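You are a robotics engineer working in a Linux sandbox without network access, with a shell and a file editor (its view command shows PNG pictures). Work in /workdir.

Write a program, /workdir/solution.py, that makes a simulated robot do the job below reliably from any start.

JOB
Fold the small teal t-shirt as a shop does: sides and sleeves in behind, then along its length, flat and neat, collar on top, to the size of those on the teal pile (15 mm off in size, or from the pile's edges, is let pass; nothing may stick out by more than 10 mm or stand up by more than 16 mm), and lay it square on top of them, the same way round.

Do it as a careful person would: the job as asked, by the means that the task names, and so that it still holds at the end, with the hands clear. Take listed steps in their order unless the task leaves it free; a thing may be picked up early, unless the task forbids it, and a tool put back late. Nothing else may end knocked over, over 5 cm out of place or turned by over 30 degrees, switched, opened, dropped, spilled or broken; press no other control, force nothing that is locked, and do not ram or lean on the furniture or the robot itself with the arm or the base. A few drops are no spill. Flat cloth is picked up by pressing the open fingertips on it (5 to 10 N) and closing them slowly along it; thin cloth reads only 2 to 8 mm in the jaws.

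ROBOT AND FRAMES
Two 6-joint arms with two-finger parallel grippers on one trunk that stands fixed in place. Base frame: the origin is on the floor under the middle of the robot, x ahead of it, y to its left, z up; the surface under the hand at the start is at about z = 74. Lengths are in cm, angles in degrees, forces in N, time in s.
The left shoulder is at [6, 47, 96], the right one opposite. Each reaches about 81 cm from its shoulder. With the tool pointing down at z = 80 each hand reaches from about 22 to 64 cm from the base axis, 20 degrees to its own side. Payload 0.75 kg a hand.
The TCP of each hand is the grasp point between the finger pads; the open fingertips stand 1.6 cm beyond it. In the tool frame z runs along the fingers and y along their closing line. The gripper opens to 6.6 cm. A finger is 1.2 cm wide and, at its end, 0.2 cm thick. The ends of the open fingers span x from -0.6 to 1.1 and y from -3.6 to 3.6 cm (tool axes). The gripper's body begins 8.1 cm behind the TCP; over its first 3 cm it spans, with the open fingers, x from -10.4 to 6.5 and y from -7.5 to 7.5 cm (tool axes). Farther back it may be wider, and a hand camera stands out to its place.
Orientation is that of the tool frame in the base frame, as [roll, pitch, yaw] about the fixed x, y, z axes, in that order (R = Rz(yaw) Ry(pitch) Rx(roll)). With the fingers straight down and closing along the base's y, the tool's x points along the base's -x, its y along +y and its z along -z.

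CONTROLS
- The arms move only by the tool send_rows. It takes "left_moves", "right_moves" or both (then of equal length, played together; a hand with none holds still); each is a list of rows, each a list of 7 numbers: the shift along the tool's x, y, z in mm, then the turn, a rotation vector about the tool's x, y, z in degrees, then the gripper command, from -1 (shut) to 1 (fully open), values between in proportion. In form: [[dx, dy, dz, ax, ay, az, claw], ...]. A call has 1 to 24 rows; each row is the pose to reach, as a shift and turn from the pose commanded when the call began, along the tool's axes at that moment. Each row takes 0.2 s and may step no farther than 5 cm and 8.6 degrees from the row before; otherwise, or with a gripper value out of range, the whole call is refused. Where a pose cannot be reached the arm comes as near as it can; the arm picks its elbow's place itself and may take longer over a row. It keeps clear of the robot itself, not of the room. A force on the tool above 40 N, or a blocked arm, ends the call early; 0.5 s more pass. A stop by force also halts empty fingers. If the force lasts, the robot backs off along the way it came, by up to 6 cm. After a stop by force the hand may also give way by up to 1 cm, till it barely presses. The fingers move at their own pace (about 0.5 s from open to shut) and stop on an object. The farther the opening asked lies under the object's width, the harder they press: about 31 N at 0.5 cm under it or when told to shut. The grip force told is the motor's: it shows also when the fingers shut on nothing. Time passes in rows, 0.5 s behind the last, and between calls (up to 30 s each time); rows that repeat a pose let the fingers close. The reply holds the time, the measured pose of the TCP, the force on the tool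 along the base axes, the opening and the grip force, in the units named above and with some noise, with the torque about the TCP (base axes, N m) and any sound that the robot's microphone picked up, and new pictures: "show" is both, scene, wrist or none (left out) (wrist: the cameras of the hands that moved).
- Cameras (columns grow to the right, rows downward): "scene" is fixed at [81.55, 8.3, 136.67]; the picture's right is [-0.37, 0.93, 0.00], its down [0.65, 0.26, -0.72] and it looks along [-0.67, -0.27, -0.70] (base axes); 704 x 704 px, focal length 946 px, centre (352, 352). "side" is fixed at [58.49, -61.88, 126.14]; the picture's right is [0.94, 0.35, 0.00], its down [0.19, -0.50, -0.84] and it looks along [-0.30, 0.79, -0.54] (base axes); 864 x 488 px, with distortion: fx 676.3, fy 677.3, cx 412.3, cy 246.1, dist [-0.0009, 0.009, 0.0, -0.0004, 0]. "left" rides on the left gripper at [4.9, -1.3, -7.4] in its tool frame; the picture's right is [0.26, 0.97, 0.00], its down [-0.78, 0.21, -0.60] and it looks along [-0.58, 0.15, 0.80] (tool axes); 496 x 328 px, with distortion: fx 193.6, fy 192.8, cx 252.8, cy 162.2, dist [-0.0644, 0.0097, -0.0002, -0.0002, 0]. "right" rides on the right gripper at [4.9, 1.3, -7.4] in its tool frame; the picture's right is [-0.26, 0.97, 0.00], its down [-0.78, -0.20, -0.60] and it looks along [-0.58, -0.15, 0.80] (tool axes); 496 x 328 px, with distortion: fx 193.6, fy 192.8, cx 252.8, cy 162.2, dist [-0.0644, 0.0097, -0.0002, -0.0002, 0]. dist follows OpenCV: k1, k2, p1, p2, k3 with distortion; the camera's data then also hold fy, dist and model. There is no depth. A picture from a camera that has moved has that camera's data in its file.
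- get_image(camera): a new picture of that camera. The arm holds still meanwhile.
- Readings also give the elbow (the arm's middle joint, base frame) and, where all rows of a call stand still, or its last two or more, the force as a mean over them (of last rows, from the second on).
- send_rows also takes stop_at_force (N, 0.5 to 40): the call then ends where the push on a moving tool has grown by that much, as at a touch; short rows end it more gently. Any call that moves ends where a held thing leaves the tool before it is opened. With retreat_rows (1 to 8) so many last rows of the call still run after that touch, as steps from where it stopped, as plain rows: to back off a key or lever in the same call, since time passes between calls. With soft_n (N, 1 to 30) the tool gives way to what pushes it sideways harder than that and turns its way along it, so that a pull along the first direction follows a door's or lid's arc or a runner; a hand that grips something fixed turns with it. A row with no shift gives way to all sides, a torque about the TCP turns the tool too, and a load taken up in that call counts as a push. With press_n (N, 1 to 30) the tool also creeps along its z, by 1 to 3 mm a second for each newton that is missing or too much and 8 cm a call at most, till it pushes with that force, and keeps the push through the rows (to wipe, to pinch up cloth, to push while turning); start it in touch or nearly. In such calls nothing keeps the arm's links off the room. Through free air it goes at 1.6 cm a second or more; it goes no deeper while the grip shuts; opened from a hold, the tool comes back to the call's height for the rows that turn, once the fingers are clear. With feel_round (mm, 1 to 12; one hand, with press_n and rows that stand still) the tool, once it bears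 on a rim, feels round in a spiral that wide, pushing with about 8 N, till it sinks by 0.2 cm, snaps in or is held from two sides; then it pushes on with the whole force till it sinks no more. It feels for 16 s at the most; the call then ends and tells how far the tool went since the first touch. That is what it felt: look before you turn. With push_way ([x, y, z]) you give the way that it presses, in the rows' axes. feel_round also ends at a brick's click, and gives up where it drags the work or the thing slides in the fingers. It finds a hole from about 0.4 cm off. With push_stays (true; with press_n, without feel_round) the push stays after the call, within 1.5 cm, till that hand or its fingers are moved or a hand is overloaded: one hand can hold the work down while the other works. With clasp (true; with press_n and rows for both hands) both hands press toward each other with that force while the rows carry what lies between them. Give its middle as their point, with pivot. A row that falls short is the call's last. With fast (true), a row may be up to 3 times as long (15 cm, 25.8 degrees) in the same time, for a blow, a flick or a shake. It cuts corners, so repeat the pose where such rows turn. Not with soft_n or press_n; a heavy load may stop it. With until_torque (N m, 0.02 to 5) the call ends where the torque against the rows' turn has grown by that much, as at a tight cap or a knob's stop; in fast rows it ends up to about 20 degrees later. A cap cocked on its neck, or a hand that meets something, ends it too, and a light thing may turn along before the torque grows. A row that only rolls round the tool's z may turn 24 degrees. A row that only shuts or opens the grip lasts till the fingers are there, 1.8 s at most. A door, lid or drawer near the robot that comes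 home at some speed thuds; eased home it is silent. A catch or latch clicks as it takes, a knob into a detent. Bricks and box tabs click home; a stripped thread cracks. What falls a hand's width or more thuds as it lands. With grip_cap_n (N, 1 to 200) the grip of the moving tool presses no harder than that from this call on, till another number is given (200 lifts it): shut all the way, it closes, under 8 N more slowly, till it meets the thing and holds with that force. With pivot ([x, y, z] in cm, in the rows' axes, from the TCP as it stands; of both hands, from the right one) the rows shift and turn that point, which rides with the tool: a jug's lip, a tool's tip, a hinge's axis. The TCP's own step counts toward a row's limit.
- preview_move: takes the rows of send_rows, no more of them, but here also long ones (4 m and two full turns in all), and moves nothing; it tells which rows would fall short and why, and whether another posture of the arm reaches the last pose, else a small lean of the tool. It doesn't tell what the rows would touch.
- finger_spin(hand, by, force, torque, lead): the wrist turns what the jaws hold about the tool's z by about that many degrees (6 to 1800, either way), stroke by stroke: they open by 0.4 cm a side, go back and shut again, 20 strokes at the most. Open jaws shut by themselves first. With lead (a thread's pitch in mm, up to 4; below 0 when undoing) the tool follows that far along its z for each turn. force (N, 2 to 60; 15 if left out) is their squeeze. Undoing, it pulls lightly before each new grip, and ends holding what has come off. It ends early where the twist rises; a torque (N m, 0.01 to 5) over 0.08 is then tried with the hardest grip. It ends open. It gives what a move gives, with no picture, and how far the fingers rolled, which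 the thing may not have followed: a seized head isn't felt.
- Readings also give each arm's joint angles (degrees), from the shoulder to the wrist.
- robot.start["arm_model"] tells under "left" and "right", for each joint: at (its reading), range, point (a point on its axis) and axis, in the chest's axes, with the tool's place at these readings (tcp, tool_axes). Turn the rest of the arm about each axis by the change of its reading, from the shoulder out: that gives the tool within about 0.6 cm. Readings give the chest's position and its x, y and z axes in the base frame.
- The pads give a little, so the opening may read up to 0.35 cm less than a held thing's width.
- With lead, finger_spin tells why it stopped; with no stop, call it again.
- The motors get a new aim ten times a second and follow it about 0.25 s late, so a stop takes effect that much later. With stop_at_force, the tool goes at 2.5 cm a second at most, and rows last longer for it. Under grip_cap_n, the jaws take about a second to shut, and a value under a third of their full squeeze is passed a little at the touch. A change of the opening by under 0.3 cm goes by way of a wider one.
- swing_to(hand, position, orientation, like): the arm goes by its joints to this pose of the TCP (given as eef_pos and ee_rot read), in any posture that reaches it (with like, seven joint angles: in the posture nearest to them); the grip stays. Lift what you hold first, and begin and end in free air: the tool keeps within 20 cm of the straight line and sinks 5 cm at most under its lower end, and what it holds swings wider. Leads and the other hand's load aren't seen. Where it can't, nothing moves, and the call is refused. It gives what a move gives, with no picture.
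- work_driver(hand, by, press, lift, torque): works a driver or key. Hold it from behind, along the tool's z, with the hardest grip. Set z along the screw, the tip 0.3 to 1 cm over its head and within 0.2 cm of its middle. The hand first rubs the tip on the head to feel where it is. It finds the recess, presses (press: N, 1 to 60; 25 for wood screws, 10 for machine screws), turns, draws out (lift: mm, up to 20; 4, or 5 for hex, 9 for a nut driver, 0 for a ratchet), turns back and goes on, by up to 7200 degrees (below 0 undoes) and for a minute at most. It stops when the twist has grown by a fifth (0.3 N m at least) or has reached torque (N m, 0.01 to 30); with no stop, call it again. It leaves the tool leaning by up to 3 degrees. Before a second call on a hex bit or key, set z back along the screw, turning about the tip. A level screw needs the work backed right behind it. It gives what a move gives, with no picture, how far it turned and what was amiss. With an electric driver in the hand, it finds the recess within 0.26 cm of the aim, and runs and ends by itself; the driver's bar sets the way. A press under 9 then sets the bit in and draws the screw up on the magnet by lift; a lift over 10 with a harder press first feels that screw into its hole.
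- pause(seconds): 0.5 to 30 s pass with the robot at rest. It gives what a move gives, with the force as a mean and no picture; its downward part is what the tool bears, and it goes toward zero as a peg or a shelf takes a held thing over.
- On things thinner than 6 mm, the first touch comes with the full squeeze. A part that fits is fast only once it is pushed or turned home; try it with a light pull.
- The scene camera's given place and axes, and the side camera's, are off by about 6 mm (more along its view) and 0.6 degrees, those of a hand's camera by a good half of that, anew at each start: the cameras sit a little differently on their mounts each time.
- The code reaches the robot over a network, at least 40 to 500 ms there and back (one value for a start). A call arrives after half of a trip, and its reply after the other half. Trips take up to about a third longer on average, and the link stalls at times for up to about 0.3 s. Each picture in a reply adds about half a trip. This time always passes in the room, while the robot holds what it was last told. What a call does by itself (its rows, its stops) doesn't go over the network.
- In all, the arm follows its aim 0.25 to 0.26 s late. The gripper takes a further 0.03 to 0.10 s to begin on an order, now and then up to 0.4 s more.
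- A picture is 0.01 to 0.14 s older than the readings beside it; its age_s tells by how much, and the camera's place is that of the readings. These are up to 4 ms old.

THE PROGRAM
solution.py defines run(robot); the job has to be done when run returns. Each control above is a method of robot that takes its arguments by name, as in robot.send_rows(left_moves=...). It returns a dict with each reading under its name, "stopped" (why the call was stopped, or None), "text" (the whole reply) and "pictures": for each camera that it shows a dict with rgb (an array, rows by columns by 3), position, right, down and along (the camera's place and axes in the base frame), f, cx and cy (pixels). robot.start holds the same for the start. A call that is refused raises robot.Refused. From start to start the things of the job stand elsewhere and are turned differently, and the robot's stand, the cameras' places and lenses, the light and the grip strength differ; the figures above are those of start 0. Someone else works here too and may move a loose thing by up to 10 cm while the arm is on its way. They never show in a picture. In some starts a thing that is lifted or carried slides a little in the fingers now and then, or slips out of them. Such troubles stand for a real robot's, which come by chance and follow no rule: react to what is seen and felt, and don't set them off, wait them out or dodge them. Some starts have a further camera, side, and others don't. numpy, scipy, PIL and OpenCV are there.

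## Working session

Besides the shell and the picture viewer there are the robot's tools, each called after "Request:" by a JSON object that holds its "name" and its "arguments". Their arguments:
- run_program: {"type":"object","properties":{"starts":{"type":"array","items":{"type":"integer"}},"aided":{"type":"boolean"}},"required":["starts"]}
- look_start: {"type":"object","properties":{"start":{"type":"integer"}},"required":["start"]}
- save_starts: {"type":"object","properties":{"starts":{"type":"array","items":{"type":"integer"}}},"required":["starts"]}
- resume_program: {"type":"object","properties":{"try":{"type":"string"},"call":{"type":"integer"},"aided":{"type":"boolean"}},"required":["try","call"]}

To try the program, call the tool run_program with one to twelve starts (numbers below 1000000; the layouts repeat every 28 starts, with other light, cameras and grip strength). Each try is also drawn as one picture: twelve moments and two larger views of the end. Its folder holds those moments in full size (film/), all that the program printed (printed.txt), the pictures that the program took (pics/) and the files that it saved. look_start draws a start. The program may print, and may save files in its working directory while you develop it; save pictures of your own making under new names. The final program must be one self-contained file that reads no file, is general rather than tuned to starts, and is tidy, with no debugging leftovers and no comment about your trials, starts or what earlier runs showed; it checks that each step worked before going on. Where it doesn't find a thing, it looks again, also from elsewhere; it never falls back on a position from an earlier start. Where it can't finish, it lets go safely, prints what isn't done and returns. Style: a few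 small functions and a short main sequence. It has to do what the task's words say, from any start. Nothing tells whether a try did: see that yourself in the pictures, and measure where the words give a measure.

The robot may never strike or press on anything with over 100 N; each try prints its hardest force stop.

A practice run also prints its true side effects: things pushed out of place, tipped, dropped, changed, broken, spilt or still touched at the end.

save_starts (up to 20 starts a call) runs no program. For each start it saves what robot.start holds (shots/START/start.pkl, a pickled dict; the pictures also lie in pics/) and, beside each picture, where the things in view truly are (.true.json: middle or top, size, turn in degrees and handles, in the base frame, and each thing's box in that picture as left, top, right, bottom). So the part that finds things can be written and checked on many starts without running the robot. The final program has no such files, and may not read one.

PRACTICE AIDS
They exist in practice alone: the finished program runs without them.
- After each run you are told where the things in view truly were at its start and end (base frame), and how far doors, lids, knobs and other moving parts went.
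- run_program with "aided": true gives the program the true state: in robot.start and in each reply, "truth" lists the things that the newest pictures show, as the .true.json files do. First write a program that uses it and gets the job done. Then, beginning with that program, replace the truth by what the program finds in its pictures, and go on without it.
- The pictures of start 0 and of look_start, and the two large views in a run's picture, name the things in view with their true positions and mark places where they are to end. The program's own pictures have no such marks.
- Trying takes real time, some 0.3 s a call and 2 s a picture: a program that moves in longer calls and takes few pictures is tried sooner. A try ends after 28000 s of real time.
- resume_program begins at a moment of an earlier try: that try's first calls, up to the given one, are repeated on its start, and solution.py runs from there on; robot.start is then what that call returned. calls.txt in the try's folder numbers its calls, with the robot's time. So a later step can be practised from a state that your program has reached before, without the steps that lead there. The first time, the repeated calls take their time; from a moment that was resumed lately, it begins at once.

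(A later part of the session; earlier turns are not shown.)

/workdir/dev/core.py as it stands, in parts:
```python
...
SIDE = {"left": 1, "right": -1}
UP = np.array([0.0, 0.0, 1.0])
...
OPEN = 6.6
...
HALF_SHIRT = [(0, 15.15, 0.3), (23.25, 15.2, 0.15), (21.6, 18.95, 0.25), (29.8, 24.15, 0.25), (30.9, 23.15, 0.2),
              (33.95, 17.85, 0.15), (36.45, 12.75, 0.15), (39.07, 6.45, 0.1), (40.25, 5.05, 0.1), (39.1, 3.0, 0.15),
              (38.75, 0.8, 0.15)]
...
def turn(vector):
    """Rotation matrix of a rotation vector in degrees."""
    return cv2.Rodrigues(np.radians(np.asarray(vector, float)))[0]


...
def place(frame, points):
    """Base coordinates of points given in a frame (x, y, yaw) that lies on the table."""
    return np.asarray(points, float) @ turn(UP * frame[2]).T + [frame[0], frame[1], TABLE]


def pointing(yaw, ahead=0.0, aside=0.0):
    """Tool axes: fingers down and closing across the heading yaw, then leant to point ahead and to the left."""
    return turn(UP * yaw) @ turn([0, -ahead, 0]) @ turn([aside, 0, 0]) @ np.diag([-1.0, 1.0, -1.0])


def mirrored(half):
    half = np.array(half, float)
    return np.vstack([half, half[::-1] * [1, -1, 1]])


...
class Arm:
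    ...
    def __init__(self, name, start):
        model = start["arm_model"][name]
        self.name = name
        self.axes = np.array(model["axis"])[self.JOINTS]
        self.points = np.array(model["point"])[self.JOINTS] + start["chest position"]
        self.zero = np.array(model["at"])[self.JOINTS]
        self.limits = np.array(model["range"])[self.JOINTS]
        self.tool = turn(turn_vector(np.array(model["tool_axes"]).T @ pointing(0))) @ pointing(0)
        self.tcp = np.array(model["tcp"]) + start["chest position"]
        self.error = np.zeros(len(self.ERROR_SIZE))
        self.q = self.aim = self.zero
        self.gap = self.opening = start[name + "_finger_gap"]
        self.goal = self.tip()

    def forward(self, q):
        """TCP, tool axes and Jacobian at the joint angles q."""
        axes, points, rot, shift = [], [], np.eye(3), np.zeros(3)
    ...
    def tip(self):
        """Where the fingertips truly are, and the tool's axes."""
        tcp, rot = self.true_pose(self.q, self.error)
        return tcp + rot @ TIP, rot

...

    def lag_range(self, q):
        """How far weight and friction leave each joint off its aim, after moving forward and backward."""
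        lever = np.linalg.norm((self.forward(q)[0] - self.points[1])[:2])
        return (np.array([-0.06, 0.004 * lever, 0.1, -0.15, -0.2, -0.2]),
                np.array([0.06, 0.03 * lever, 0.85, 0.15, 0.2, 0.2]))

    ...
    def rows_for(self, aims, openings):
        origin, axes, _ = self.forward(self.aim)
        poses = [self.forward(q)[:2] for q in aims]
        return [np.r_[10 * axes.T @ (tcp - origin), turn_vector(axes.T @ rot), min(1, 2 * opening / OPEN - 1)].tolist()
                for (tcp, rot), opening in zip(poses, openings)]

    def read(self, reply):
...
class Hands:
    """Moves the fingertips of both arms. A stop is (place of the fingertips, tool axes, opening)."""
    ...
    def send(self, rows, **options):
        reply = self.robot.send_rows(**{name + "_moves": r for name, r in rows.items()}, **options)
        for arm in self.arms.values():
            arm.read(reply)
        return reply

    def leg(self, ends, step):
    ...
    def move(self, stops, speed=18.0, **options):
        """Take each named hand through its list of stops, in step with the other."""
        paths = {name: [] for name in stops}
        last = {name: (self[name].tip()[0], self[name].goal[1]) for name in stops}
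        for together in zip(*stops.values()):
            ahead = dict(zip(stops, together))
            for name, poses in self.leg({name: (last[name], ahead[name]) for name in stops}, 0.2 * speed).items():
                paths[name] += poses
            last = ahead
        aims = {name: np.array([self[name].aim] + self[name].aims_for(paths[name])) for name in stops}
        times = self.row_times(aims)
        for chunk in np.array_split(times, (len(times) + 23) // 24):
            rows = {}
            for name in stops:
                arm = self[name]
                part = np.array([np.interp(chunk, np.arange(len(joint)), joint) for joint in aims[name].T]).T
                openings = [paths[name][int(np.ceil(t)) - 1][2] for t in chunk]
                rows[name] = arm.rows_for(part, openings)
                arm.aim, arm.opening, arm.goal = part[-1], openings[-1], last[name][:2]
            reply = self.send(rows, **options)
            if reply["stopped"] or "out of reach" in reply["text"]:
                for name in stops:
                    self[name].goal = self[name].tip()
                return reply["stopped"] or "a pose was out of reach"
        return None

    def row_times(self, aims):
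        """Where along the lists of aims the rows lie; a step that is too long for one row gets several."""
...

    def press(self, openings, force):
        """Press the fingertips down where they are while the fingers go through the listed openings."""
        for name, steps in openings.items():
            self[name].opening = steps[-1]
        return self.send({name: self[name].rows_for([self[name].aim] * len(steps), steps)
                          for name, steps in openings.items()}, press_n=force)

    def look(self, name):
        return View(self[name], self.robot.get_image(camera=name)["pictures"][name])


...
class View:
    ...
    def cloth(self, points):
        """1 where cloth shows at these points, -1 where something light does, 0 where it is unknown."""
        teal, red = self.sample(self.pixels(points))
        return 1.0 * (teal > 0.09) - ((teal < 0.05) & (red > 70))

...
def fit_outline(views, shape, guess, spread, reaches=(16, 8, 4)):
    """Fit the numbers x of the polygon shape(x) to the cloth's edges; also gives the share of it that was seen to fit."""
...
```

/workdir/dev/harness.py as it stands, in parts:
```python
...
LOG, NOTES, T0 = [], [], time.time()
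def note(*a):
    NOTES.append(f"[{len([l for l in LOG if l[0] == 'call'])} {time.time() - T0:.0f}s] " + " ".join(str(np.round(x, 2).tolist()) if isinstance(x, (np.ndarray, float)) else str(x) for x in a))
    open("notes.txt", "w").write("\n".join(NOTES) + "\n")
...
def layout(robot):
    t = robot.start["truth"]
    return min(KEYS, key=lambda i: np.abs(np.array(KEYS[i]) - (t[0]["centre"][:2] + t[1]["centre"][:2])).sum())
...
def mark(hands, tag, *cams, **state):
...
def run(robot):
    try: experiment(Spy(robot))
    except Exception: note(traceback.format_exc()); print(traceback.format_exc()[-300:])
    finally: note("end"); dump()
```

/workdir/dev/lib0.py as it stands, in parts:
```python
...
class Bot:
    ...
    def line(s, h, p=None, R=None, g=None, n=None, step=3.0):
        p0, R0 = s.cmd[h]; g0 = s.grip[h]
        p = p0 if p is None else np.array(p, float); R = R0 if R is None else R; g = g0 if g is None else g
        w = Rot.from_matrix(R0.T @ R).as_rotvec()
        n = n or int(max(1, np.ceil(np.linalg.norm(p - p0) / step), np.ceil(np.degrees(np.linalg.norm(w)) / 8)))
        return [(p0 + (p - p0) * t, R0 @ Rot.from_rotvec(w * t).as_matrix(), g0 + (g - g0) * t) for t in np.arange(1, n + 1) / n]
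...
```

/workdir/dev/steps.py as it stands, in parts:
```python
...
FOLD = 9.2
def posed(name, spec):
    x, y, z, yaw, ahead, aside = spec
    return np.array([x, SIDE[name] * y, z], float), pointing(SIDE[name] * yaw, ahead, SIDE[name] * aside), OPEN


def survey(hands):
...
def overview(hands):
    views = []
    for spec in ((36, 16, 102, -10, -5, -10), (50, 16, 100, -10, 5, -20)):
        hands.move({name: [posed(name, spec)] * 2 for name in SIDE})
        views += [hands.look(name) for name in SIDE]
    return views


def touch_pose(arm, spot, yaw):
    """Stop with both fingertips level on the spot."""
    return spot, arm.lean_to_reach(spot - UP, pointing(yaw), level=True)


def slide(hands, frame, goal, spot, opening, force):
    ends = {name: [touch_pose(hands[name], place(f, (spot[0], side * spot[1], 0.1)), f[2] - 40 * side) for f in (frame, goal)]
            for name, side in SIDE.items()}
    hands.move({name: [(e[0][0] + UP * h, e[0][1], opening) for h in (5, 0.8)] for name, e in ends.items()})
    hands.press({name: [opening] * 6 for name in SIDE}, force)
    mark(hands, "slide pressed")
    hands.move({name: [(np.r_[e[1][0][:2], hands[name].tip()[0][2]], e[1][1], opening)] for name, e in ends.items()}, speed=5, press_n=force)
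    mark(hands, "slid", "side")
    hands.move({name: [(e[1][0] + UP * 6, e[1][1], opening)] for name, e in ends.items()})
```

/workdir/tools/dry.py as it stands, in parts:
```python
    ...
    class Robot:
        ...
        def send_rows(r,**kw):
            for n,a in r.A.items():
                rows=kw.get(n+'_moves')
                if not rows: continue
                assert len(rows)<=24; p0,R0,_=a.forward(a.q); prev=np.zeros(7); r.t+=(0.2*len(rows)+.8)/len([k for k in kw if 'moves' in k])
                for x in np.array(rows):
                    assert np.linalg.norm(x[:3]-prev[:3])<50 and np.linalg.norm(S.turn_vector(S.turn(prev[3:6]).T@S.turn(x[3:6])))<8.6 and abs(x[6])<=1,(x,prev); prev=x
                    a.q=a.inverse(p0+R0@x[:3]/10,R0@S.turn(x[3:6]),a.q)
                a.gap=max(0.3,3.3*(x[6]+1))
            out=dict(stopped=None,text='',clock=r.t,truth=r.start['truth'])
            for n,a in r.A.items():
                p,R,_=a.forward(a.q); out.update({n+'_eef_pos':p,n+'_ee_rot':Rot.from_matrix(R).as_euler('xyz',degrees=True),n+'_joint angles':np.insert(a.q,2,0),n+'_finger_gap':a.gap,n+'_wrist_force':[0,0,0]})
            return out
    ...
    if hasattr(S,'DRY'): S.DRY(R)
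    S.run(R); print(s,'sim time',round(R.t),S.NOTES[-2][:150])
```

Request:
{"name": "run_program", "arguments": {"starts": [0,9,13], "aided": true}}

```text
start 0: the program ran to its end; ended at 58 s after 36 calls; force stops 3, the hardest at 46 N; side effects: none; picture: runs/007_start0/film.png
truly, at the start (base frame, cm): small teal t-shirt middle [49.9, -12.0, 74.2], its own corners (two of the hem, then the upper outer ends) [[29.9, -27.8, 74.2], [28.9, 2.4, 74.3], [59.2, 11.4, 74.3], [60.8, -34.6, 74.3]], the middle of its top edge [67.9, -11.4, 74.2], 100% lying open; folded teal t-shirt middle [43.7, -49.2, 79.1], turned -101.0 degrees; folded teal t-shirt middle [43.0, -49.2, 77.0], turned -100.0 degrees; folded teal t-shirt middle [43.5, -49.8, 75.0], turned -102.0 degrees
truly, at the end (base frame, cm): small teal t-shirt middle [49.9, -12.0, 74.2], its own corners (two of the hem, then the upper outer ends) [[29.9, -27.8, 74.2], [28.9, 2.4, 74.3], [59.2, 11.4, 74.3], [60.8, -34.6, 74.3]], the middle of its top edge [67.9, -11.4, 74.2], 100% lying open; folded teal t-shirt middle [43.7, -49.2, 79.1], turned -101.0 degrees; folded teal t-shirt middle [43.0, -49.2, 77.0], turned -100.0 degrees; folded teal t-shirt middle [43.5, -49.8, 75.0], turned -102.0 degrees

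start 9: the program ran to its end; ended at 52 s after 36 calls; force stops 3, the hardest at 42 N; side effects: none; picture: runs/007_start9/film.png
truly, at the start (base frame, cm): small teal t-shirt middle [39.9, -12.0, 74.2], its own corners (two of the hem, then the upper outer ends) [[19.9, -27.8, 74.2], [18.9, 2.4, 74.3], [49.2, 11.4, 74.3], [50.8, -34.6, 74.3]], the middle of its top edge [57.9, -11.4, 74.2], 100% lying open; folded teal t-shirt middle [34.9, -47.1, 79.1], turned -112.0 degrees; folded teal t-shirt middle [34.0, -46.9, 77.0], turned -110.0 degrees; folded teal t-shirt middle [34.4, -47.7, 75.0], turned -113.0 degrees
truly, at the end (base frame, cm): small teal t-shirt middle [39.9, -12.0, 74.2], its own corners (two of the hem, then the upper outer ends) [[19.9, -27.8, 74.2], [18.9, 2.4, 74.3], [49.2, 11.4, 74.3], [50.8, -34.6, 74.3]], the middle of its top edge [57.9, -11.4, 74.2], 100% lying open; folded teal t-shirt middle [34.9, -47.1, 79.1], turned -112.0 degrees; folded teal t-shirt middle [34.0, -46.9, 77.0], turned -110.0 degrees; folded teal t-shirt middle [34.4, -47.7, 75.0], turned -113.0 degrees

start 13: the program ran to its end; ended at 59 s after 36 calls; force stops 3, the hardest at 43 N; side effects: none; picture: runs/007_start13/film.png
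truly, at the start (base frame, cm): small teal t-shirt middle [44.9, -12.0, 74.2], its own corners (two of the hem, then the upper outer ends) [[24.9, -27.8, 74.2], [23.9, 2.4, 74.3], [54.2, 11.4, 74.3], [55.8, -34.6, 74.3]], the middle of its top edge [62.9, -11.4, 74.2], 100% lying open; folded teal t-shirt middle [44.8, -47.9, 79.1], turned -93.0 degrees; folded teal t-shirt middle [44.2, -47.9, 77.0], turned -92.0 degrees; folded teal t-shirt middle [44.7, -48.4, 75.0], turned -95.0 degrees
truly, at the end (base frame, cm): small teal t-shirt middle [44.9, -12.0, 74.2], its own corners (two of the hem, then the upper outer ends) [[24.9, -27.8, 74.2], [23.9, 2.4, 74.3], [54.2, 11.4, 74.3], [55.8, -34.6, 74.3]], the middle of its top edge [62.9, -11.4, 74.2], 100% lying open; folded teal t-shirt middle [44.8, -47.9, 79.1], turned -93.0 degrees; folded teal t-shirt middle [44.2, -47.9, 77.0], turned -92.0 degrees; folded teal t-shirt middle [44.7, -48.4, 75.0], turned -95.0 degrees
```

```bash
cd /workdir && cut -c1-190 runs/007_start0/notes.txt; grep -h "(55\|(66" runs/007_start9/notes.txt runs/007_start13/notes.txt | grep -E "\) (4|12) " | cut -c1-190
```

```text
[3 5s] (38, 28) 2 lag [0.03, -0.46, 0.03, 0.15, 0.02, -0.37] tip [38.07, 27.88, 74.09] aim [-0.09, 0.11, -0.29] [-1.19, 0.14, 23.03] [-0.05, 0.51, -0.16] None
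[4 8s] (38, 28) 4 lag [-0.09, -1.02, -0.15, 0.47, -0.11, -0.77] tip [38.06, 27.89, 74.07] aim [-0.42, 0.3, -0.71] [-1.4, -0.1, 29.68] [-0.09, 0.65, -0.14] None
[5 9s] (38, 28) 6 lag [-0.07, -1.56, -0.41, 0.28, -0.11, -0.58] tip [38.08, 27.91, 74.08] aim [-0.79, 0.48, -1.13] [-4.67, 1.96, 37.46] [-0.37, 0.36, -0.09] None
[6 10s] !! stopped in row 2 (left hand): the force on the tool passed its limit at 46 N (the readings are from after the stop); the commanded pose is now the measured one []
[6 10s] (38, 28) 8 lag [-0.09, -2.09, -0.66, 0.65, -0.13, -1.04] tip [38.04, 27.85, 74.07] aim [-1.1, 0.75, -1.54] None [-0.1, 0.09, -0.12] stopped in row 2 (left hand): the force on the too
[7 12s] (38, 28) 10 lag [0.04, -2.63, -0.92, 0.2, -0.14, -0.56] tip [38.04, 27.87, 74.07] aim [-1.46, 0.95, -1.95] [1.23, -1.05, 9.12] [-0.07, 0.29, 0.06] None
[8 13s] (38, 28) 12 lag [0.04, -3.24, -1.13, 0.19, -0.27, -0.56] tip [38.08, 27.85, 74.1] aim [-1.85, 1.18, -2.39] [-0.14, 0.3, 13.32] [-0.21, -0.03, -0.09] None
[9 15s] (38, 28) 8 lag [0.02, -2.11, -0.64, 0.33, -0.13, -0.64] tip [38.03, 27.86, 74.08] aim [-1.09, 0.75, -1.55] [-0.31, -0.01, 0.14] [0.06, 0.06, -0.07] None
[10 17s] (38, 28) 4 lag [-0.04, -1.18, -0.15, 0.52, -0.09, -0.92] tip [38.09, 27.82, 74.18] aim [-0.45, 0.37, -0.82] [0.45, -0.63, -6.34] [0.02, 0.02, 0.01] None
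[11 18s] (38, 28) 0 lag [-0.05, -1.24, -0.18, 0.34, -0.29, -0.71] tip [38.92, 27.38, 75.11] aim [-0.55, 0.37, -0.89] [0.58, -0.42, -6.8] [-0.16, -0.21, 0.04] None
[12 20s] up t 19.9 l [38.99, 27.3, 83.81] err [0.99, -0.7, 1.81] gap 3.0 Fz -4.9 r [41.38, -27.76, 98.35] err [0.04, 0.03, 0.06] gap 6.61 Fz 0.1
[15 25s] (55, 22) 2 lag [0.02, -0.62, -0.24, -0.11, 0.09, -0.17] tip [55.28, 22.04, 74.13] aim [-0.3, 0.14, -0.72] [-3.28, 2.7, 18.79] [-0.15, 0.11, -0.12] None
[16 27s] (55, 22) 4 lag [0.03, -1.42, -0.57, -0.21, 0.08, -0.19] tip [55.26, 22.07, 74.11] aim [-0.75, 0.34, -1.63] [-0.69, 0.89, 25.76] [-0.11, 0.58, -0.07] None
[17 28s] (55, 22) 6 lag [0.01, -2.26, -0.89, -0.1, -0.01, -0.23] tip [55.25, 22.06, 74.11] aim [-1.23, 0.6, -2.57] [-5.63, 3.44, 30.91] [-0.4, 0.16, -0.07] None
[18 30s] (55, 22) 8 lag [-0.06, -3.06, -1.22, 0.01, -0.05, -0.33] tip [55.26, 22.09, 74.1] aim [-1.73, 0.82, -3.47] [-1.95, 1.37, 36.85] [-0.03, 0.52, -0.16] None
[19 31s] !! stopped in row 3 (left hand): the force on the tool passed its limit at 43 N (the readings are from after the stop); the commanded pose is now the measured one []
[19 31s] (55, 22) 10 lag [0.01, -3.74, -1.82, 0.06, 0.08, -0.3] tip [55.24, 22.01, 74.08] aim [-2.22, 1.16, -4.36] [-5.75, 3.23, 40.83] [-0.22, -0.07, -0.01] stopped in row 3 (left hand): th
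[20 33s] (55, 22) 12 lag [0.01, -4.6, -2.21, 0.02, 0.14, -0.3] tip [55.25, 22.02, 74.14] aim [-2.76, 1.42, -5.31] [-3.37, 1.87, 6.64] [-0.13, -0.24, 0.01] None
[21 34s] (55, 22) 8 lag [-0.01, -2.94, -1.74, 0.02, 0.14, -0.38] tip [55.4, 21.96, 74.22] aim [-1.86, 0.94, -3.59] [1.78, -1.03, -2.52] [-0.03, 0.23, 0.05] None
[22 35s] (55, 22) 4 lag [0.0, -2.36, -1.66, -0.09, 0.1, -0.34] tip [56.12, 21.62, 75.54] aim [-1.56, 0.77, -3.08] [2.83, -1.61, -6.13] [-0.05, -0.23, 0.0] None
[23 37s] (55, 22) 0 lag [0.0, -2.67, -1.01, -0.03, -0.15, -0.35] tip [56.85, 21.23, 77.5] aim [-1.31, 0.66, -3.14] [4.61, -1.88, -4.98] [0.05, 0.23, 0.02] None
[24 39s] up t 39.3 l [56.46, 21.2, 87.37] err [1.46, -0.8, 5.37] gap 3.0 Fz -2.1 r [41.37, -27.78, 98.35] err [0.03, 0.01, 0.06] gap 6.61 Fz -0.2
[27 44s] (66, 22) 2 lag [-0.03, -0.64, -0.06, -0.06, -0.16, -0.21] tip [66.02, 22.11, 74.02] aim [-0.31, 0.07, -0.77] [-7.67, 3.66, 17.98] [-0.01, 0.39, -0.16] None
[28 46s] (66, 22) 4 lag [-0.04, -1.58, -0.47, -0.06, -0.51, -0.17] tip [66.0, 22.13, 74.0] aim [-0.94, 0.33, -2.11] [-11.79, 5.49, 23.1] [-0.33, 0.0, -0.17] None
[29 47s] (66, 22) 6 lag [-0.05, -2.66, -0.77, -0.03, -0.95, -0.05] tip [65.99, 22.14, 74.05] aim [-1.61, 0.6, -3.5] [-3.74, 1.96, 29.74] [-0.25, 0.49, -0.18] None
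[30 49s] (66, 22) 8 lag [-0.04, -3.71, -1.0, -0.06, -1.38, 0.75] tip [65.94, 22.15, 74.03] aim [-2.27, 0.88, -4.8] [-1.45, 1.25, 33.6] [-0.3, 0.27, -0.08] None
[31 51s] !! stopped in row 2 (left hand): the force on the tool passed its limit at 45 N (the readings are from after the stop); the commanded pose is now the measured one ['left hand out of
[31 51s] (66, 22) 10 lag [-0.04, -4.46, -1.83, 0.05, -1.61, 0.72] tip [65.98, 22.1, 74.03] aim [-3.05, 1.24, -6.09] None [-0.13, 0.06, -0.01] stopped in row 2 (left hand): the force on the t
[32 52s] (66, 22) 12 lag [-0.05, -5.69, -1.64, 0.03, -2.53, 0.82] tip [65.97, 22.11, 74.02] aim [-3.79, 1.54, -7.35] [4.49, -1.89, 6.85] [-0.13, -0.05, -0.02] None
[33 53s] (66, 22) 8 lag [-0.04, -3.88, -0.49, -0.23, -2.11, 0.85] tip [66.03, 22.16, 74.0] aim [-2.35, 0.87, -4.77] [10.6, -4.29, -5.49] [-0.14, -0.04, 0.01] None
[34 56s] (66, 22) 4 lag [-0.03, -4.18, 0.53, -0.17, -2.56, 0.84] tip [67.1, 21.69, 76.58] aim [-1.95, 0.72, -4.67] [7.04, -2.96, -5.4] [0.05, 0.11, -0.02] None
[35 57s] (66, 22) 0 lag [-0.04, -4.84, 1.6, -0.24, -3.46, 0.93] tip [68.31, 21.22, 79.68] aim [-1.78, 0.62, -4.99] [14.9, -6.18, -4.33] [0.16, 0.19, 0.0] None
[36 58s] up t 58.3 l [67.8, 21.38, 89.99] err [1.8, -0.62, 7.99] gap 3.0 Fz -0.9 r [41.37, -27.78, 98.35] err [0.03, 0.0, 0.05] gap 6.61 Fz 0.1
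[36 58s] end
[16 25s] (55, 22) 4 lag [-0.16, -1.37, -0.41, 0.37, -0.19, -0.4] tip [55.25, 21.91, 74.03] aim [-0.73, 0.34, -1.51] [-5.23, 2.92, 22.44] [-0.34, 0.14, -0.04] None
[20 30s] (55, 22) 12 lag [-0.17, -4.6, -1.95, 0.48, -0.16, -0.78] tip [55.24, 21.89, 74.06] aim [-2.72, 1.38, -5.2] [5.85, -2.88, 6.68] [0.1, 0.31, -0.03] None
[22 33s] (55, 22) 4 lag [-0.15, -2.78, -1.02, 0.38, -0.32, -0.24] tip [56.08, 21.48, 75.69] aim [-1.5, 0.74, -3.19] [-0.13, -0.03, -5.33] [-0.09, -0.26, -0.01] None
[28 42s] (66, 22) 4 lag [-0.15, -1.19, -0.92, 0.26, -0.13, -0.01] tip [66.04, 22.17, 74.16] aim [-0.89, 0.27, -1.9] [-11.49, 5.33, 25.06] [-0.23, 0.01, -0.18] None
[32 47s] (66, 22) 12 lag [-0.17, -5.21, -2.37, 0.36, -1.83, 0.8] tip [66.01, 22.17, 74.2] aim [-3.72, 1.46, -7.19] [3.63, -1.11, 13.03] [-0.11, 0.37, 0.01] None
[34 50s] (66, 22) 4 lag [-0.15, -2.19, -1.07, 0.29, -1.43, 0.31] tip [66.88, 21.82, 75.54] aim [-1.66, 0.6, -3.27] [14.11, -5.95, -5.58] [0.08, 0.27, 0.02] None
[16 28s] (55, 22) 4 lag [-0.18, -1.48, -0.33, 0.27, -0.29, -0.59] tip [54.98, 22.03, 73.95] aim [-0.79, 0.31, -1.57] [-1.87, 1.58, 25.98] [-0.13, 0.55, -0.12] None
[20 34s] (55, 22) 12 lag [-0.25, -4.69, -1.87, 0.37, -0.21, -0.94] tip [54.99, 22.07, 73.99] aim [-2.79, 1.28, -5.21] [7.01, -3.44, 15.19] [-0.12, 0.41, -0.06] None
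[22 37s] (55, 22) 4 lag [-0.23, -1.74, -0.58, 0.12, -0.29, -0.56] tip [55.24, 22.01, 74.31] aim [-1.04, 0.32, -1.93] [2.42, -1.1, -4.99] [0.07, 0.24, 0.0] None
[28 48s] (66, 22) 4 lag [-0.07, -1.25, -1.56, 0.15, -0.07, -0.08] tip [66.27, 22.09, 74.27] aim [-1.15, 0.44, -2.35] [-3.52, 2.24, 22.35] [-0.21, -0.06, -0.11] None
[32 55s] (66, 22) 12 lag [-0.16, -5.2, -3.13, 0.29, -1.99, 0.51] tip [66.36, 22.11, 74.32] aim [-4.12, 1.61, -7.64] [1.92, -0.26, 15.2] [-0.02, 0.41, -0.03] None
[34 59s] (66, 22) 4 lag [-0.17, -2.26, -1.67, 0.37, -1.51, -0.0] tip [67.15, 21.77, 75.65] aim [-1.96, 0.73, -3.72] [13.36, -5.46, -5.95] [0.18, 0.21, -0.03] None
```

```bash
cd /workdir && python - <<'E'
import re
s=open('dev/core.py').read()
s=s.replace('''        self.goal = self.tip()

    def forward''','''        self.goal = self.tip()
        self.sunk = np.zeros(3)  # how far pressing has taken the commanded pose beyond the true one

    def forward''')
s=s.replace('''    def lag_range(self, q):
        """How far weight and friction leave each joint off its aim, after moving forward and backward."""
        lever = np.linalg.norm((self.forward(q)[0] - self.points[1])[:2])
''','''    def lever(self, q):
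        return np.linalg.norm((self.forward(q)[0] - self.points[1])[:2])

    def lag_range(self, q):
        """How far weight and friction leave each joint off its aim, after moving forward and backward."""
        lever = self.lever(q)
''')
s=s.replace('''        origin, axes, _ = self.forward(self.aim)
        poses = [self.forward(q)[:2] for q in aims]
''','''        origin, axes, _ = self.forward(self.aim)
        origin, self.sunk = origin + self.sunk, np.zeros(3)
        poses = [self.forward(q)[:2] for q in aims]
''')
s=s.replace('''        for arm in self.arms.values():
            arm.read(reply)
        return reply
''','''        for name, arm in self.arms.items():
            arm.read(reply)
            if reply["stopped"]:
                arm.sunk = np.zeros(3)
            elif name in rows and "press_n" in options:
                arm.sunk = arm.tip()[1] @ options.get("push_way", UP) * options["press_n"] * (arm.lever(arm.q) / 100) ** 2
        return reply
''')
s=s.replace('''                arm = self[name]
                part =''','''                arm = self[name]
                arm.sunk *= "press_n" not in options
                part =''')
a=s.index('    def press(self, openings, force):'); b=s.index('    def look(self')
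s=s[:a]+'''    def press(self, name, force, openings, shift=0.0):
        """Press straight down while the fingers go through the openings and the hand shifts along their line."""
        rows = [[0, 10 * shift * (i + 1) / len(openings), 0, 0, 0, 0, min(1, 2 * opening / OPEN - 1)]
                for i, opening in enumerate(openings)]
        self[name].opening = openings[-1]
        return self.send({name: rows}, press_n=force, push_way=(-UP @ self[name].tip()[1]).tolist())["stopped"]

'''+s[b:]
open('dev/core.py','w').write(s)
s=open('dev/steps.py').read()
s=s[:s.index('def slide(')]+'''def slide(hands, frame, goal, spot=(21, 12), opening=4, force=3):
    ends = {name: [touch_pose(hands[name], place(f, (spot[0], side * spot[1], 0.1)), f[2] - 40 * side) for f in (frame, goal)]
            for name, side in SIDE.items()}
    hands.move({name: [(e[0][0] + UP * h, e[0][1], opening) for h in (5, 0.8)] for name, e in ends.items()})
    hands.move({name: [(*hands[name].tip(), opening)] * 6 for name in SIDE}, press_n=force)
    hands.move({name: [(np.r_[e[1][0][:2], hands[name].tip()[0][2]], e[1][1], opening)] for name, e in ends.items()}, speed=5, press_n=force)
    hands.move({name: [(e[1][0] + UP * 6, e[1][1], opening)] for name, e in ends.items()})
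    mark(hands, "slid")


def half_outline(fold):
    """Half outline of the shirt with this side folded in along (width at the hem, width at the shoulder), if at all."""
    if len(fold) == 0:
        return np.array(HALF_SHIRT, float)
    return np.array([(0, fold[0], 0.6), (41.75 - 0.416 * fold[1], fold[1], 0.5)] + HALF_SHIRT[7:])


def shirt_outline(x):
    """Outline for a frame, then the right fold, then the left fold."""
    return place(x, np.vstack([half_outline(x[5:7]), half_outline(x[3:5])[::-1] * [1, -1, 1]]))


def measure(hands, guess, tag):
    mark(hands, "ov " + tag)
    x, share = fit_outline(overview(hands), shirt_outline, guess, [5, 5, 10, 3, 3, 3, 3][:len(guess)], (24, 16, 8, 4))
    note("fit", x, share)
    mark(hands, "fit " + tag, "side", "scene", fit=x)
    return x


def look_down(hands, name, spot, height, yaws):
    """Views with the camera at this height over the spot."""
    views = []
    for yaw in yaws:
        rot = pointing(yaw, -10)
        hands.move({name: [(spot + UP * height - rot @ [4.65, -1.3 * SIDE[name], -9], rot, OPEN)] * 2})
        views.append(hands.look(name))
    return views


def grip_pose(arm, spot, yaw, span):
    """Stop with one fingertip on the spot and the other so far to the left of the heading yaw."""
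    return (*touch_pose(arm, spot + turn(UP * yaw)[:, 1] * span / 2, yaw), abs(span))


def raised(stop, height, ahead=0.0):
    return (stop[0] + [ahead, 0, height], *stop[1:])


def pinch(hands, name, span, force=5, follow=1.0):
    """Gather the cloth against the fingertip that stays where it is."""
    hands.press(name, force, [abs(span)] * 6)
    mark(hands, "pressed " + name, name)
    for _ in range(3):
        gap = hands[name].gap
        steps = list(np.linspace(gap, 0, int(gap / 0.32) + 1)[1:]) + [0]
        if not hands.press(name, force, steps, -follow * np.sign(span) * gap / 2):
            break
    hands.press(name, force, [0])
    mark(hands, "pinched " + name, name)
'''
open('dev/steps.py','w').write(s)
E
cat > dev/e5.py <<'E'
# grips for the left side: (u, v of the finger that stays), direction to the other finger (deg from +u toward outside), span
HEM = dict(diag=((2.4, 12.0), 125, 2.5), along=((3.4, 14.0), 175, 2.6), along2=((2.9, 14.1), 175, 2.0), alongw=((4.3, 14.0), 175, 3.5), off=((1.9, 12.9), 125, 3.2))
SLV = dict(diag=((29.3, 20.5), 78, 2.5), cuff=((27.6, 21.5), 32, 2.6), along=((27.6, 21.8), 10, 2.6), off=((29.6, 22.0), 78, 2.6), seam=((31.0, 20.7), 123, 2.5))
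def fold_side(hands, frame, s, P):
    near, far = ("left", "right") if s < 0 else ("right", "left")
    grips = {near: HEM[P["hem"]], far: SLV[P["slv"]]}
    yaw = lambda n, t=0: frame[2] + s * (grips[n][1] - 90 + t * P["mirror"] * {near: 0 if grips[n][1] > 150 else -40, far: -20 if grips[n][1] < 45 else 2 * (90 - grips[n][1])}[n])
    at = {n: grip_pose(hands[n], place(frame, (u, s * v, 0)), yaw(n), s * g) for n, ((u, v), a, g) in grips.items()}
    hands.move({far: [raised(at[far], 12)], near: [(np.array([32, -s * 14, 92.]), *at[near][1:])]})
    hands.move({n: [raised(at[n], h, x * (n == near)) for h, x in ((8, 2), (3, 0), (0.9, 0))] for n in grips})
    mark(hands, "above")
    for n in grips: pinch(hands, n, s * grips[n][2], P["force"], P["follow"])
    def arc(n, deg):
        (u, v), a, g = grips[n]; r = v - 0.5 * abs(np.cos(np.radians(a))) - FOLD; t = deg / 180
        p = place(frame, (u, s * (FOLD + (r - 0.6 * t) * np.cos(np.radians(deg))), 0.85 * r * np.sin(np.radians(deg)) + 0.3 + (0.9 + 0.4 * (s > 0 and n == far)) * t))
        R = pointing(yaw(n, t))
        if n == near: R = turn([s * P["roll"] * t, 0, 0]) @ turn(UP * (yaw(n, t) - yaw(n))) @ at[n][1]
        return p, R, 0
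    hands.move({n: [arc(n, d) for d in range(15, 91, 15)] for n in grips}, speed=10)
    mark(hands, "top", "side", "scene")
    for _ in range(2):
        if not hands.move({n: [arc(n, d) for d in range(105 + 45 * _, 181, 15)] for n in grips}, speed=10): break
    mark(hands, "laid", "left", "right")
    stops = {}
    for n in grips:
        p, R, _ = arc(n, 180); out = turn(UP * frame[2]) @ [0, -s * P["brush"], 0]; g = grips[n][2]
        p = p + R[:, 1] * s * g / 2 * (abs(grips[n][1] - 90) > 45)
        stops[n] = [(p + UP * 0.2, R, g), (p + UP * 0.3 + out * 0.1, R, g), (p + UP * 0.4 + out, R, g), (p + out * 1.3 + UP * 6, R, g)]
    hands.move(stops, speed=7)
    hands.move({n: [(stops[n][-1][0] + UP * 8 + [0, SIDE[n] * 14, 0], pointing(0), OPEN)] for n in grips})

def fold_length(hands, x, P):
    frame = x[:3]; g = P["lg"]; u = 0.8 + g
    v = {"right": -(x[3] - P["lin"]), "left": x[5] - P["lin"]}
    def R(n, ahead=0): return turn(UP * frame[2]) @ turn([0, -ahead, 0]) @ pointing(90 * SIDE[n], -14)
    at = {n: (place(frame, (u - g / 2, v[n], 0)), R(n), g) for n in SIDE}
    hands.move({n: [(np.array([36, SIDE[n] * 18, 94.]), *at[n][1:])] for n in SIDE})
    hands.move({n: [raised(at[n], h) for h in (8, 3, 1.3)] for n in SIDE})
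    for n in SIDE: pinch(hands, n, SIDE[n] * g, P["lforce"], P["follow"])
    way = lambda pts: {n: [(place(frame, (a, v[n], h)), R(n, lean), 0) for a, h, lean in pts] for n in SIDE}
    hands.move(way([(u, 4, 0), (u, 14, 0), (u + 6, 15, 0)]), speed=10)
    mark(hands, "ov lifted")
    views = [hands.look(n) for n in SIDE]
    end = lambda f: place(f, mirrored([(26, 9, 0.6), (38, 9, 0.5)] + HALF_SHIRT[7:]))
    us = np.arange(20, 45, 0.25); line = sum(w.cloth(place(frame, np.stack(np.meshgrid(us, np.arange(-8, 8.1), [0.2], indexing="ij"), -1))).sum((1, 2)) for w in views)
    drag = 39.2 - us[np.cumsum(line).argmax()]
    note("drag", drag); mark(hands, "lifted", "side", "scene")
    t = hands.robot.truth[0]
    if "neck" in t and hasattr(hands, "neck"): drag = hands.neck - t["neck"][0]; note("true drag", drag)
    e = P["e"] - u - drag
    hands.move(way([(e - 14, 14, 0), (e - 7, 10, 0), (e - 3, 6, 0)]), speed=10)
    mark(hands, "ov near", "left", "right", "side", "scene")
    hands.move(way([(e - 0.7, 3.5, 0), (e, 1.8, 0)]), speed=7)
    mark(hands, "laid3", "left", "right", "side")
    hands.move({n: [(place(frame, (e + a, v[n], h)), R(n), g) for a, h in ((0.6, 1.9), (1.3, 2), (1.3 + P["brush"], 2.1), (1.5 + P["brush"], 8))] for n in SIDE}, speed=7)
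    hands.move({n: [(np.array([50, SIDE[n] * 18, 92.]), R(n), OPEN)] for n in SIDE})
    return np.r_[place(frame, (P["e"] / 2 - drag, (x[5] - x[3]) / 2, 0))[:2], frame[2]]

def packet_outline(x):
    return place(x, [(0, x[3], 1), (x[5], x[4], 0.8), (x[5], -x[4], 0.8), (0, -x[3], 1)])

def transfer(hands, x, pile, P):
    n = "right"; frame = x[:3]; bite, g = P["tb"], P["tg"]
    at = grip_pose(hands[n], place(frame, (bite, 0, 0)), frame[2] - 90, -g)
    hands.move({n: [raised(at, h) for h in (14, 4, 1.2)]})
    pinch(hands, n, -g, P["tforce"], P["follow"])
    R = pointing(frame[2] - 90)
    hands.move({n: [(place(frame, (a, 0, h)), R, 0) for a, h in ((bite + 1, 5), (bite + 5, 13), (bite + 9, 20), (bite + 9, 29))]}, speed=12)
    mark(hands, "hung", "side", "scene", "left")
    R = pointing(pile[2] + 90); top = 6.1
    far = place(pile, (15, 0, 29))
    hands.move({n: [((hands[n].tip()[0] + far) / 2, pointing((frame[2] + pile[2]) / 2), 0), (far, R, 0), (place(pile, (15, 0, top + 16.5)), R, 0)]}, speed=14)
    mark(hands, "behind", "side", "scene")
    end = -10.2 + bite + P["tend"]
    hands.move({n: [(place(pile, (a, 0, top + h)), R, 0) for a, h in ((8, 15), (2, 11), (-3, 6))]}, speed=8)
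    mark(hands, "draped", "side", "scene", "left")
    hands.move({n: [(place(pile, (a, 0, top + h)), R, 0) for a, h in ((end + 2, 3), (end, 1.2))]}, speed=6)
    mark(hands, "placed", "side", "scene", "left", "right")
    hands.move({n: [(place(pile, (end - a, 0, top + h)), R, 2.5) for a, h in ((0.3, 1.3), (0.8, 1.6), (1.2, 3), (1.2, 9))]}, speed=6)

BASE = dict(hem="along", slv="cuff", force=5, follow=1.0, mirror=1, roll=25, brush=3, lg=2.6, lin=1.8, lforce=6, e=39, tb=2.2, tg=3.2, tforce=6, tend=0)
VAR = {1: {}, 3: dict(hem="diag", slv="diag", tb=4, tg=3), 8: dict(hem="along2", slv="along", lg=3.2, tb=3, tg=4), 10: dict(hem="alongw", slv="seam", lg=2.0),
       12: dict(hem="off", slv="off", tb=1.6, tg=2.6), 26: dict(follow=0, tb=3, tg=4), 2: dict(hem="diag", slv="diag", follow=0, lin=2.8), 7: dict(force=8, lforce=9, tforce=9, slv="along"),
       5: dict(brush=0, roll=0, tb=4, tg=3), 20: dict(hem="diag", slv="seam", roll=0, force=8), 23: dict(force=3, lforce=4, tforce=4, slv="off"), 13: dict(slv="along", mirror=0, lin=2.8, tb=5, tg=4)}
def experiment(robot):
    P = {**BASE, **VAR[layout(robot)]}; note(P)
    t = robot.start["truth"][1]; pile = np.r_[t["centre"][:2], t["yaw"] + 90]
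    hands = Hands(robot)
    frame = survey(hands)
    goal = np.array([27, 0.6, 0])
    slide(hands, frame, goal)
    x = measure(hands, goal, "slid")
    for s in (-1, 1):
        fold_side(hands, x[:3], s, P)
        x = measure(hands, np.r_[x, 9, 9], f"fold{s}")
    hands.neck = hands.robot.truth[0].get("neck", [65.7])[0]
    f = fold_length(hands, x, P)
    mark(hands, "ov packet")
    x, share = fit_outline(overview(hands), packet_outline, np.r_[f, 9, 9, 20], [5, 5, 10, 2, 2, 3], (24, 16, 8, 4))
    note("packet", f, x, share); mark(hands, "fit packet", "side", "scene")
    hands.move({"left": [(np.array([42, 24, 92.]), pointing(-90, 45), OPEN)]})
    mark(hands, "ov pile")
    look_down(hands, "right", place(pile, (0, 0, 6)), 24, (45, 0, -45, -90))
    transfer(hands, x, pile, P)
    mark(hands, "ov end")
    look_down(hands, "right", place(pile, (0, 0, 8)), 24, (90, 45, 0, -45))
    hands.move({"right": [posed("right", (45, 12, 100, 0, 0, 0))]})
    mark(hands, "done", "side", "scene")
E
cat dev/core.py dev/steps.py dev/harness.py dev/e5.py > solution.py; python tools/dry.py 1 3 20 13 10 12; tail -n 30 tmp/dry/notes.txt | cut -c1-150
```

```text
       ^^^^^^^^^^^^^^^^^^^^^^^^^^^^^^^^^^^^^^^^^^^^^^^^^^^^^^^^^^^^^^^^^^^^^^^^^^^^^^^^^^^^^^^^^^^^^^^^^^^^^^^^^^^^^^^^^^^^^^^^^^^^
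AssertionError: (array([ -5.73206103,  -0.81518626, -50.56024067,   0.25624617,
        -1.42637278,  -0.45659   ,   0.21212121]), array([0., 0., 0., 0., 0., 0., 0.]))

1 sim time 64 [40 6s] Traceback (most recent call last):
  File "/workdir/solution.py", line 529, in run
    try: experiment(Spy(robot))
         ~~~~~~~~~~^^^^^^^^
       ^^^^^^^^^^^^^^^^^^^^^^^^^^^^^^^^^^^^^^^^^^^^^^^^^^^^^^^^^^^^^^^^^^^^^^^^^^^^^^^^^^^^^^^^^^^^^^^^^^^^^^^^^^^^^^^^^^^^^^^^^^^^
AssertionError: (array([ -5.73933568,  -0.82180658, -50.55306943,   0.25658185,
        -1.42609212,  -0.4567872 ,   0.21212121]), array([0., 0., 0., 0., 0., 0., 0.]))

3 sim time 63 [40 7s] Traceback (most recent call last):
  File "/workdir/solution.py", line 529, in run
    try: experiment(Spy(robot))
         ~~~~~~~~~~^^^^^^^^
       ^^^^^^^^^^^^^^^^^^^^^^^^^^^^^^^^^^^^^^^^^^^^^^^^^^^^^^^^^^^^^^^^^^^^^^^^^^^^^^^^^^^^^^^^^^^^^^^^^^^^^^^^^^^^^^^^^^^^^^^^^^^^
AssertionError: (array([ -5.73397396,  -0.81618795, -50.56177805,   0.2561561 ,
        -1.42609956,  -0.4566932 ,   0.21212121]), array([0., 0., 0., 0., 0., 0., 0.]))

20 sim time 64 [40 5s] Traceback (most recent call last):
  File "/workdir/solution.py", line 529, in run
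    try: experiment(Spy(robot))
         ~~~~~~~~~~^^^^^^^^
       ^^^^^^^^^^^^^^^^^^^^^^^^^^^^^^^^^^^^^^^^^^^^^^^^^^^^^^^^^^^^^^^^^^^^^^^^^^^^^^^^^^^^^^^^^^^^^^^^^^^^^^^^^^^^^^^^^^^^^^^^^^^^
AssertionError: (array([ -5.72000769,  -1.36444801, -51.18858573,   0.1914064 ,
        -1.44351281,  -0.355905  ,   0.21212121]), array([0., 0., 0., 0., 0., 0., 0.]))

13 sim time 67 [40 5s] Traceback (most recent call last):
  File "/workdir/solution.py", line 529, in run
    try: experiment(Spy(robot))
         ~~~~~~~~~~^^^^^^^^
       ^^^^^^^^^^^^^^^^^^^^^^^^^^^^^^^^^^^^^^^^^^^^^^^^^^^^^^^^^^^^^^^^^^^^^^^^^^^^^^^^^^^^^^^^^^^^^^^^^^^^^^^^^^^^^^^^^^^^^^^^^^^^
AssertionError: (array([ -5.74448969,  -0.8154826 , -50.56042464,   0.25609902,
        -1.42654451,  -0.45691169,   0.21212121]), array([0., 0., 0., 0., 0., 0., 0.]))

10 sim time 64 [40 5s] Traceback (most recent call last):
  File "/workdir/solution.py", line 529, in run
    try: experiment(Spy(robot))
         ~~~~~~~~~~^^^^^^^^
       ^^^^^^^^^^^^^^^^^^^^^^^^^^^^^^^^^^^^^^^^^^^^^^^^^^^^^^^^^^^^^^^^^^^^^^^^^^^^^^^^^^^^^^^^^^^^^^^^^^^^^^^^^^^^^^^^^^^^^^^^^^^^
AssertionError: (array([ -5.75840292,  -0.81612795, -50.55400719,   0.2561508 ,
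        -1.42627482,  -0.45731395,   0.21212121]), array([0., 0., 0., 0., 0., 0., 0.]))

12 sim time 63 [40 5s] Traceback (most recent call last):
  File "/workdir/solution.py", line 529, in run
    try: experiment(Spy(robot))
         ~~~~~~~~~~^^^^^^^^
[0 0s] {'hem': 'off', 'slv': 'off', 'force': 5, 'follow': 1.0, 'mirror': 1, 'roll': 25, 'brush': 3, 'lg': 2.6, 'lin': 1.8, 'lforce': 6, 'e': 39, 'tb':
[37 5s] survey 0.93092483 [24.39, -2.69, 1.96] [0.11, 0.17, 0.12, 0.16, 0.12, 0.14, 0.12, 0.12, 0.09, 0.13, 0.15, 0.13, 0.22, 0.13, 0.11, 0.12, 0.12, 
[40 5s] Traceback (most recent call last):
  File "/workdir/solution.py", line 529, in run
    try: experiment(Spy(robot))
         ~~~~~~~~~~^^^^^^^^^^^^
  File "/workdir/solution.py", line 622, in experiment
    slide(hands, frame, goal)
    ~~~~~^^^^^^^^^^^^^^^^^^^^
  File "/workdir/solution.py", line 430, in slide
    hands.move({name: [(e[1][0] + UP * 6, e[1][1], opening)] for name, e in ends.items()})
    ~~~~~~~~~~^^^^^^^^^^^^^^^^^^^^^^^^^^^^^^^^^^^^^^^^^^^^^^^^^^^^^^^^^^^^^^^^^^^^^^^^^^^^
  File "/workdir/solution.py", line 211, in move
    reply = self.send(rows, **options)
  File "/workdir/solution.py", line 171, in send
    reply = self.robot.send_rows(**{name + "_moves": r for name, r in rows.items()}, **options)
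  File "/workdir/solution.py", line 499, in call
    r = getattr(self.robot, name)(**kw)
  File "/workdir/tools/dry.py", line 19, in send_rows
    assert np.linalg.norm(x[:3]-prev[:3])<50 and np.linalg.norm(S.turn_vector(S.turn(prev[3:6]).T@S.turn(x[3:6])))<8.6 and abs(x[6])<=1,(x,prev); prev
           ^^^^^^^^^^^^^^^^^^^^^^^^^^^^^^^^^^^^^^^^^^^^^^^^^^^^^^^^^^^^^^^^^^^^^^^^^^^^^^^^^^^^^^^^^^^^^^^^^^^^^^^^^^^^^^^^^^^^^^^^^^^^
AssertionError: (array([ -5.75840292,  -0.81612795, -50.55400719,   0.2561508 ,
        -1.42627482,  -0.45731395,   0.21212121]), array([0., 0., 0., 0., 0., 0., 0.]))

[40 5s] end
```

```bash
cd /workdir && python - <<'E'
s=open('dev/core.py').read()
s=s.replace('''        times = self.row_times(aims)
''','''        times = self.row_times(aims)
        if any(self[name].sunk.any() for name in stops):
            times = np.r_[1e-6, times]
''')
open('dev/core.py','w').write(s)
s=open('tools/dry.py').read()
s=s.replace("prev=np.zeros(7);","prev=np.zeros(7); p0=p0+(0 if 'press_n' in kw else a.sunk); a.sunk=-S.UP*kw.get('press_n',0)*(a.lever(a.q)/100)**2;")
s=s.replace("S.run(R); print(s,'sim time',round(R.t),S.NOTES[-2][:150])","S.print=lambda *a:None; S.run(R); print(s,'sim time',round(R.t),S.NOTES[-2][:40],' | '.join([l.strip()[:90] for l in S.NOTES[-2].split('\\n')[3:] if '^^' not in l and 'File' not in l]))")
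open('tools/dry.py','w').write(s)
E
cat dev/core.py dev/steps.py dev/harness.py dev/e5.py > solution.py; (python tools/dry.py 1 3 20 8 2 5 &  python tools/dry.py 13 10 12 26 7 23; wait)
```

```text
13 sim time 239 [185 9s]       truth [[24.9, -27.8, 74.2 
10 sim time 235 [185 11s]       truth [[24.9, -17.8, 74. 
12 sim time 229 [185 11s]       truth [[24.9, -17.8, 74. 
26 sim time 236 [185 11s]       truth [[24.9, -17.8, 74. 
7 sim time 236 [185 11s]       truth [[24.9, -22.8, 74. 
23 sim time 237 [185 11s]       truth [[27.6, -10.8, 74. 
1 sim time 237 [185 10s]       truth [[22.7, -18.9, 74. 
3 sim time 227 [185 11s]       truth [[24.9, -17.8, 74. 
20 sim time 230 [185 10s]       truth [[21.4, -16.7, 74. 
8 sim time 236 [185 11s]       truth [[25.3, -19.5, 74. 
2 sim time 229 [185 11s]       truth [[24.9, -22.8, 74. 
5 sim time 233 [185 12s]       truth [[24.9, -12.8, 74. 
```

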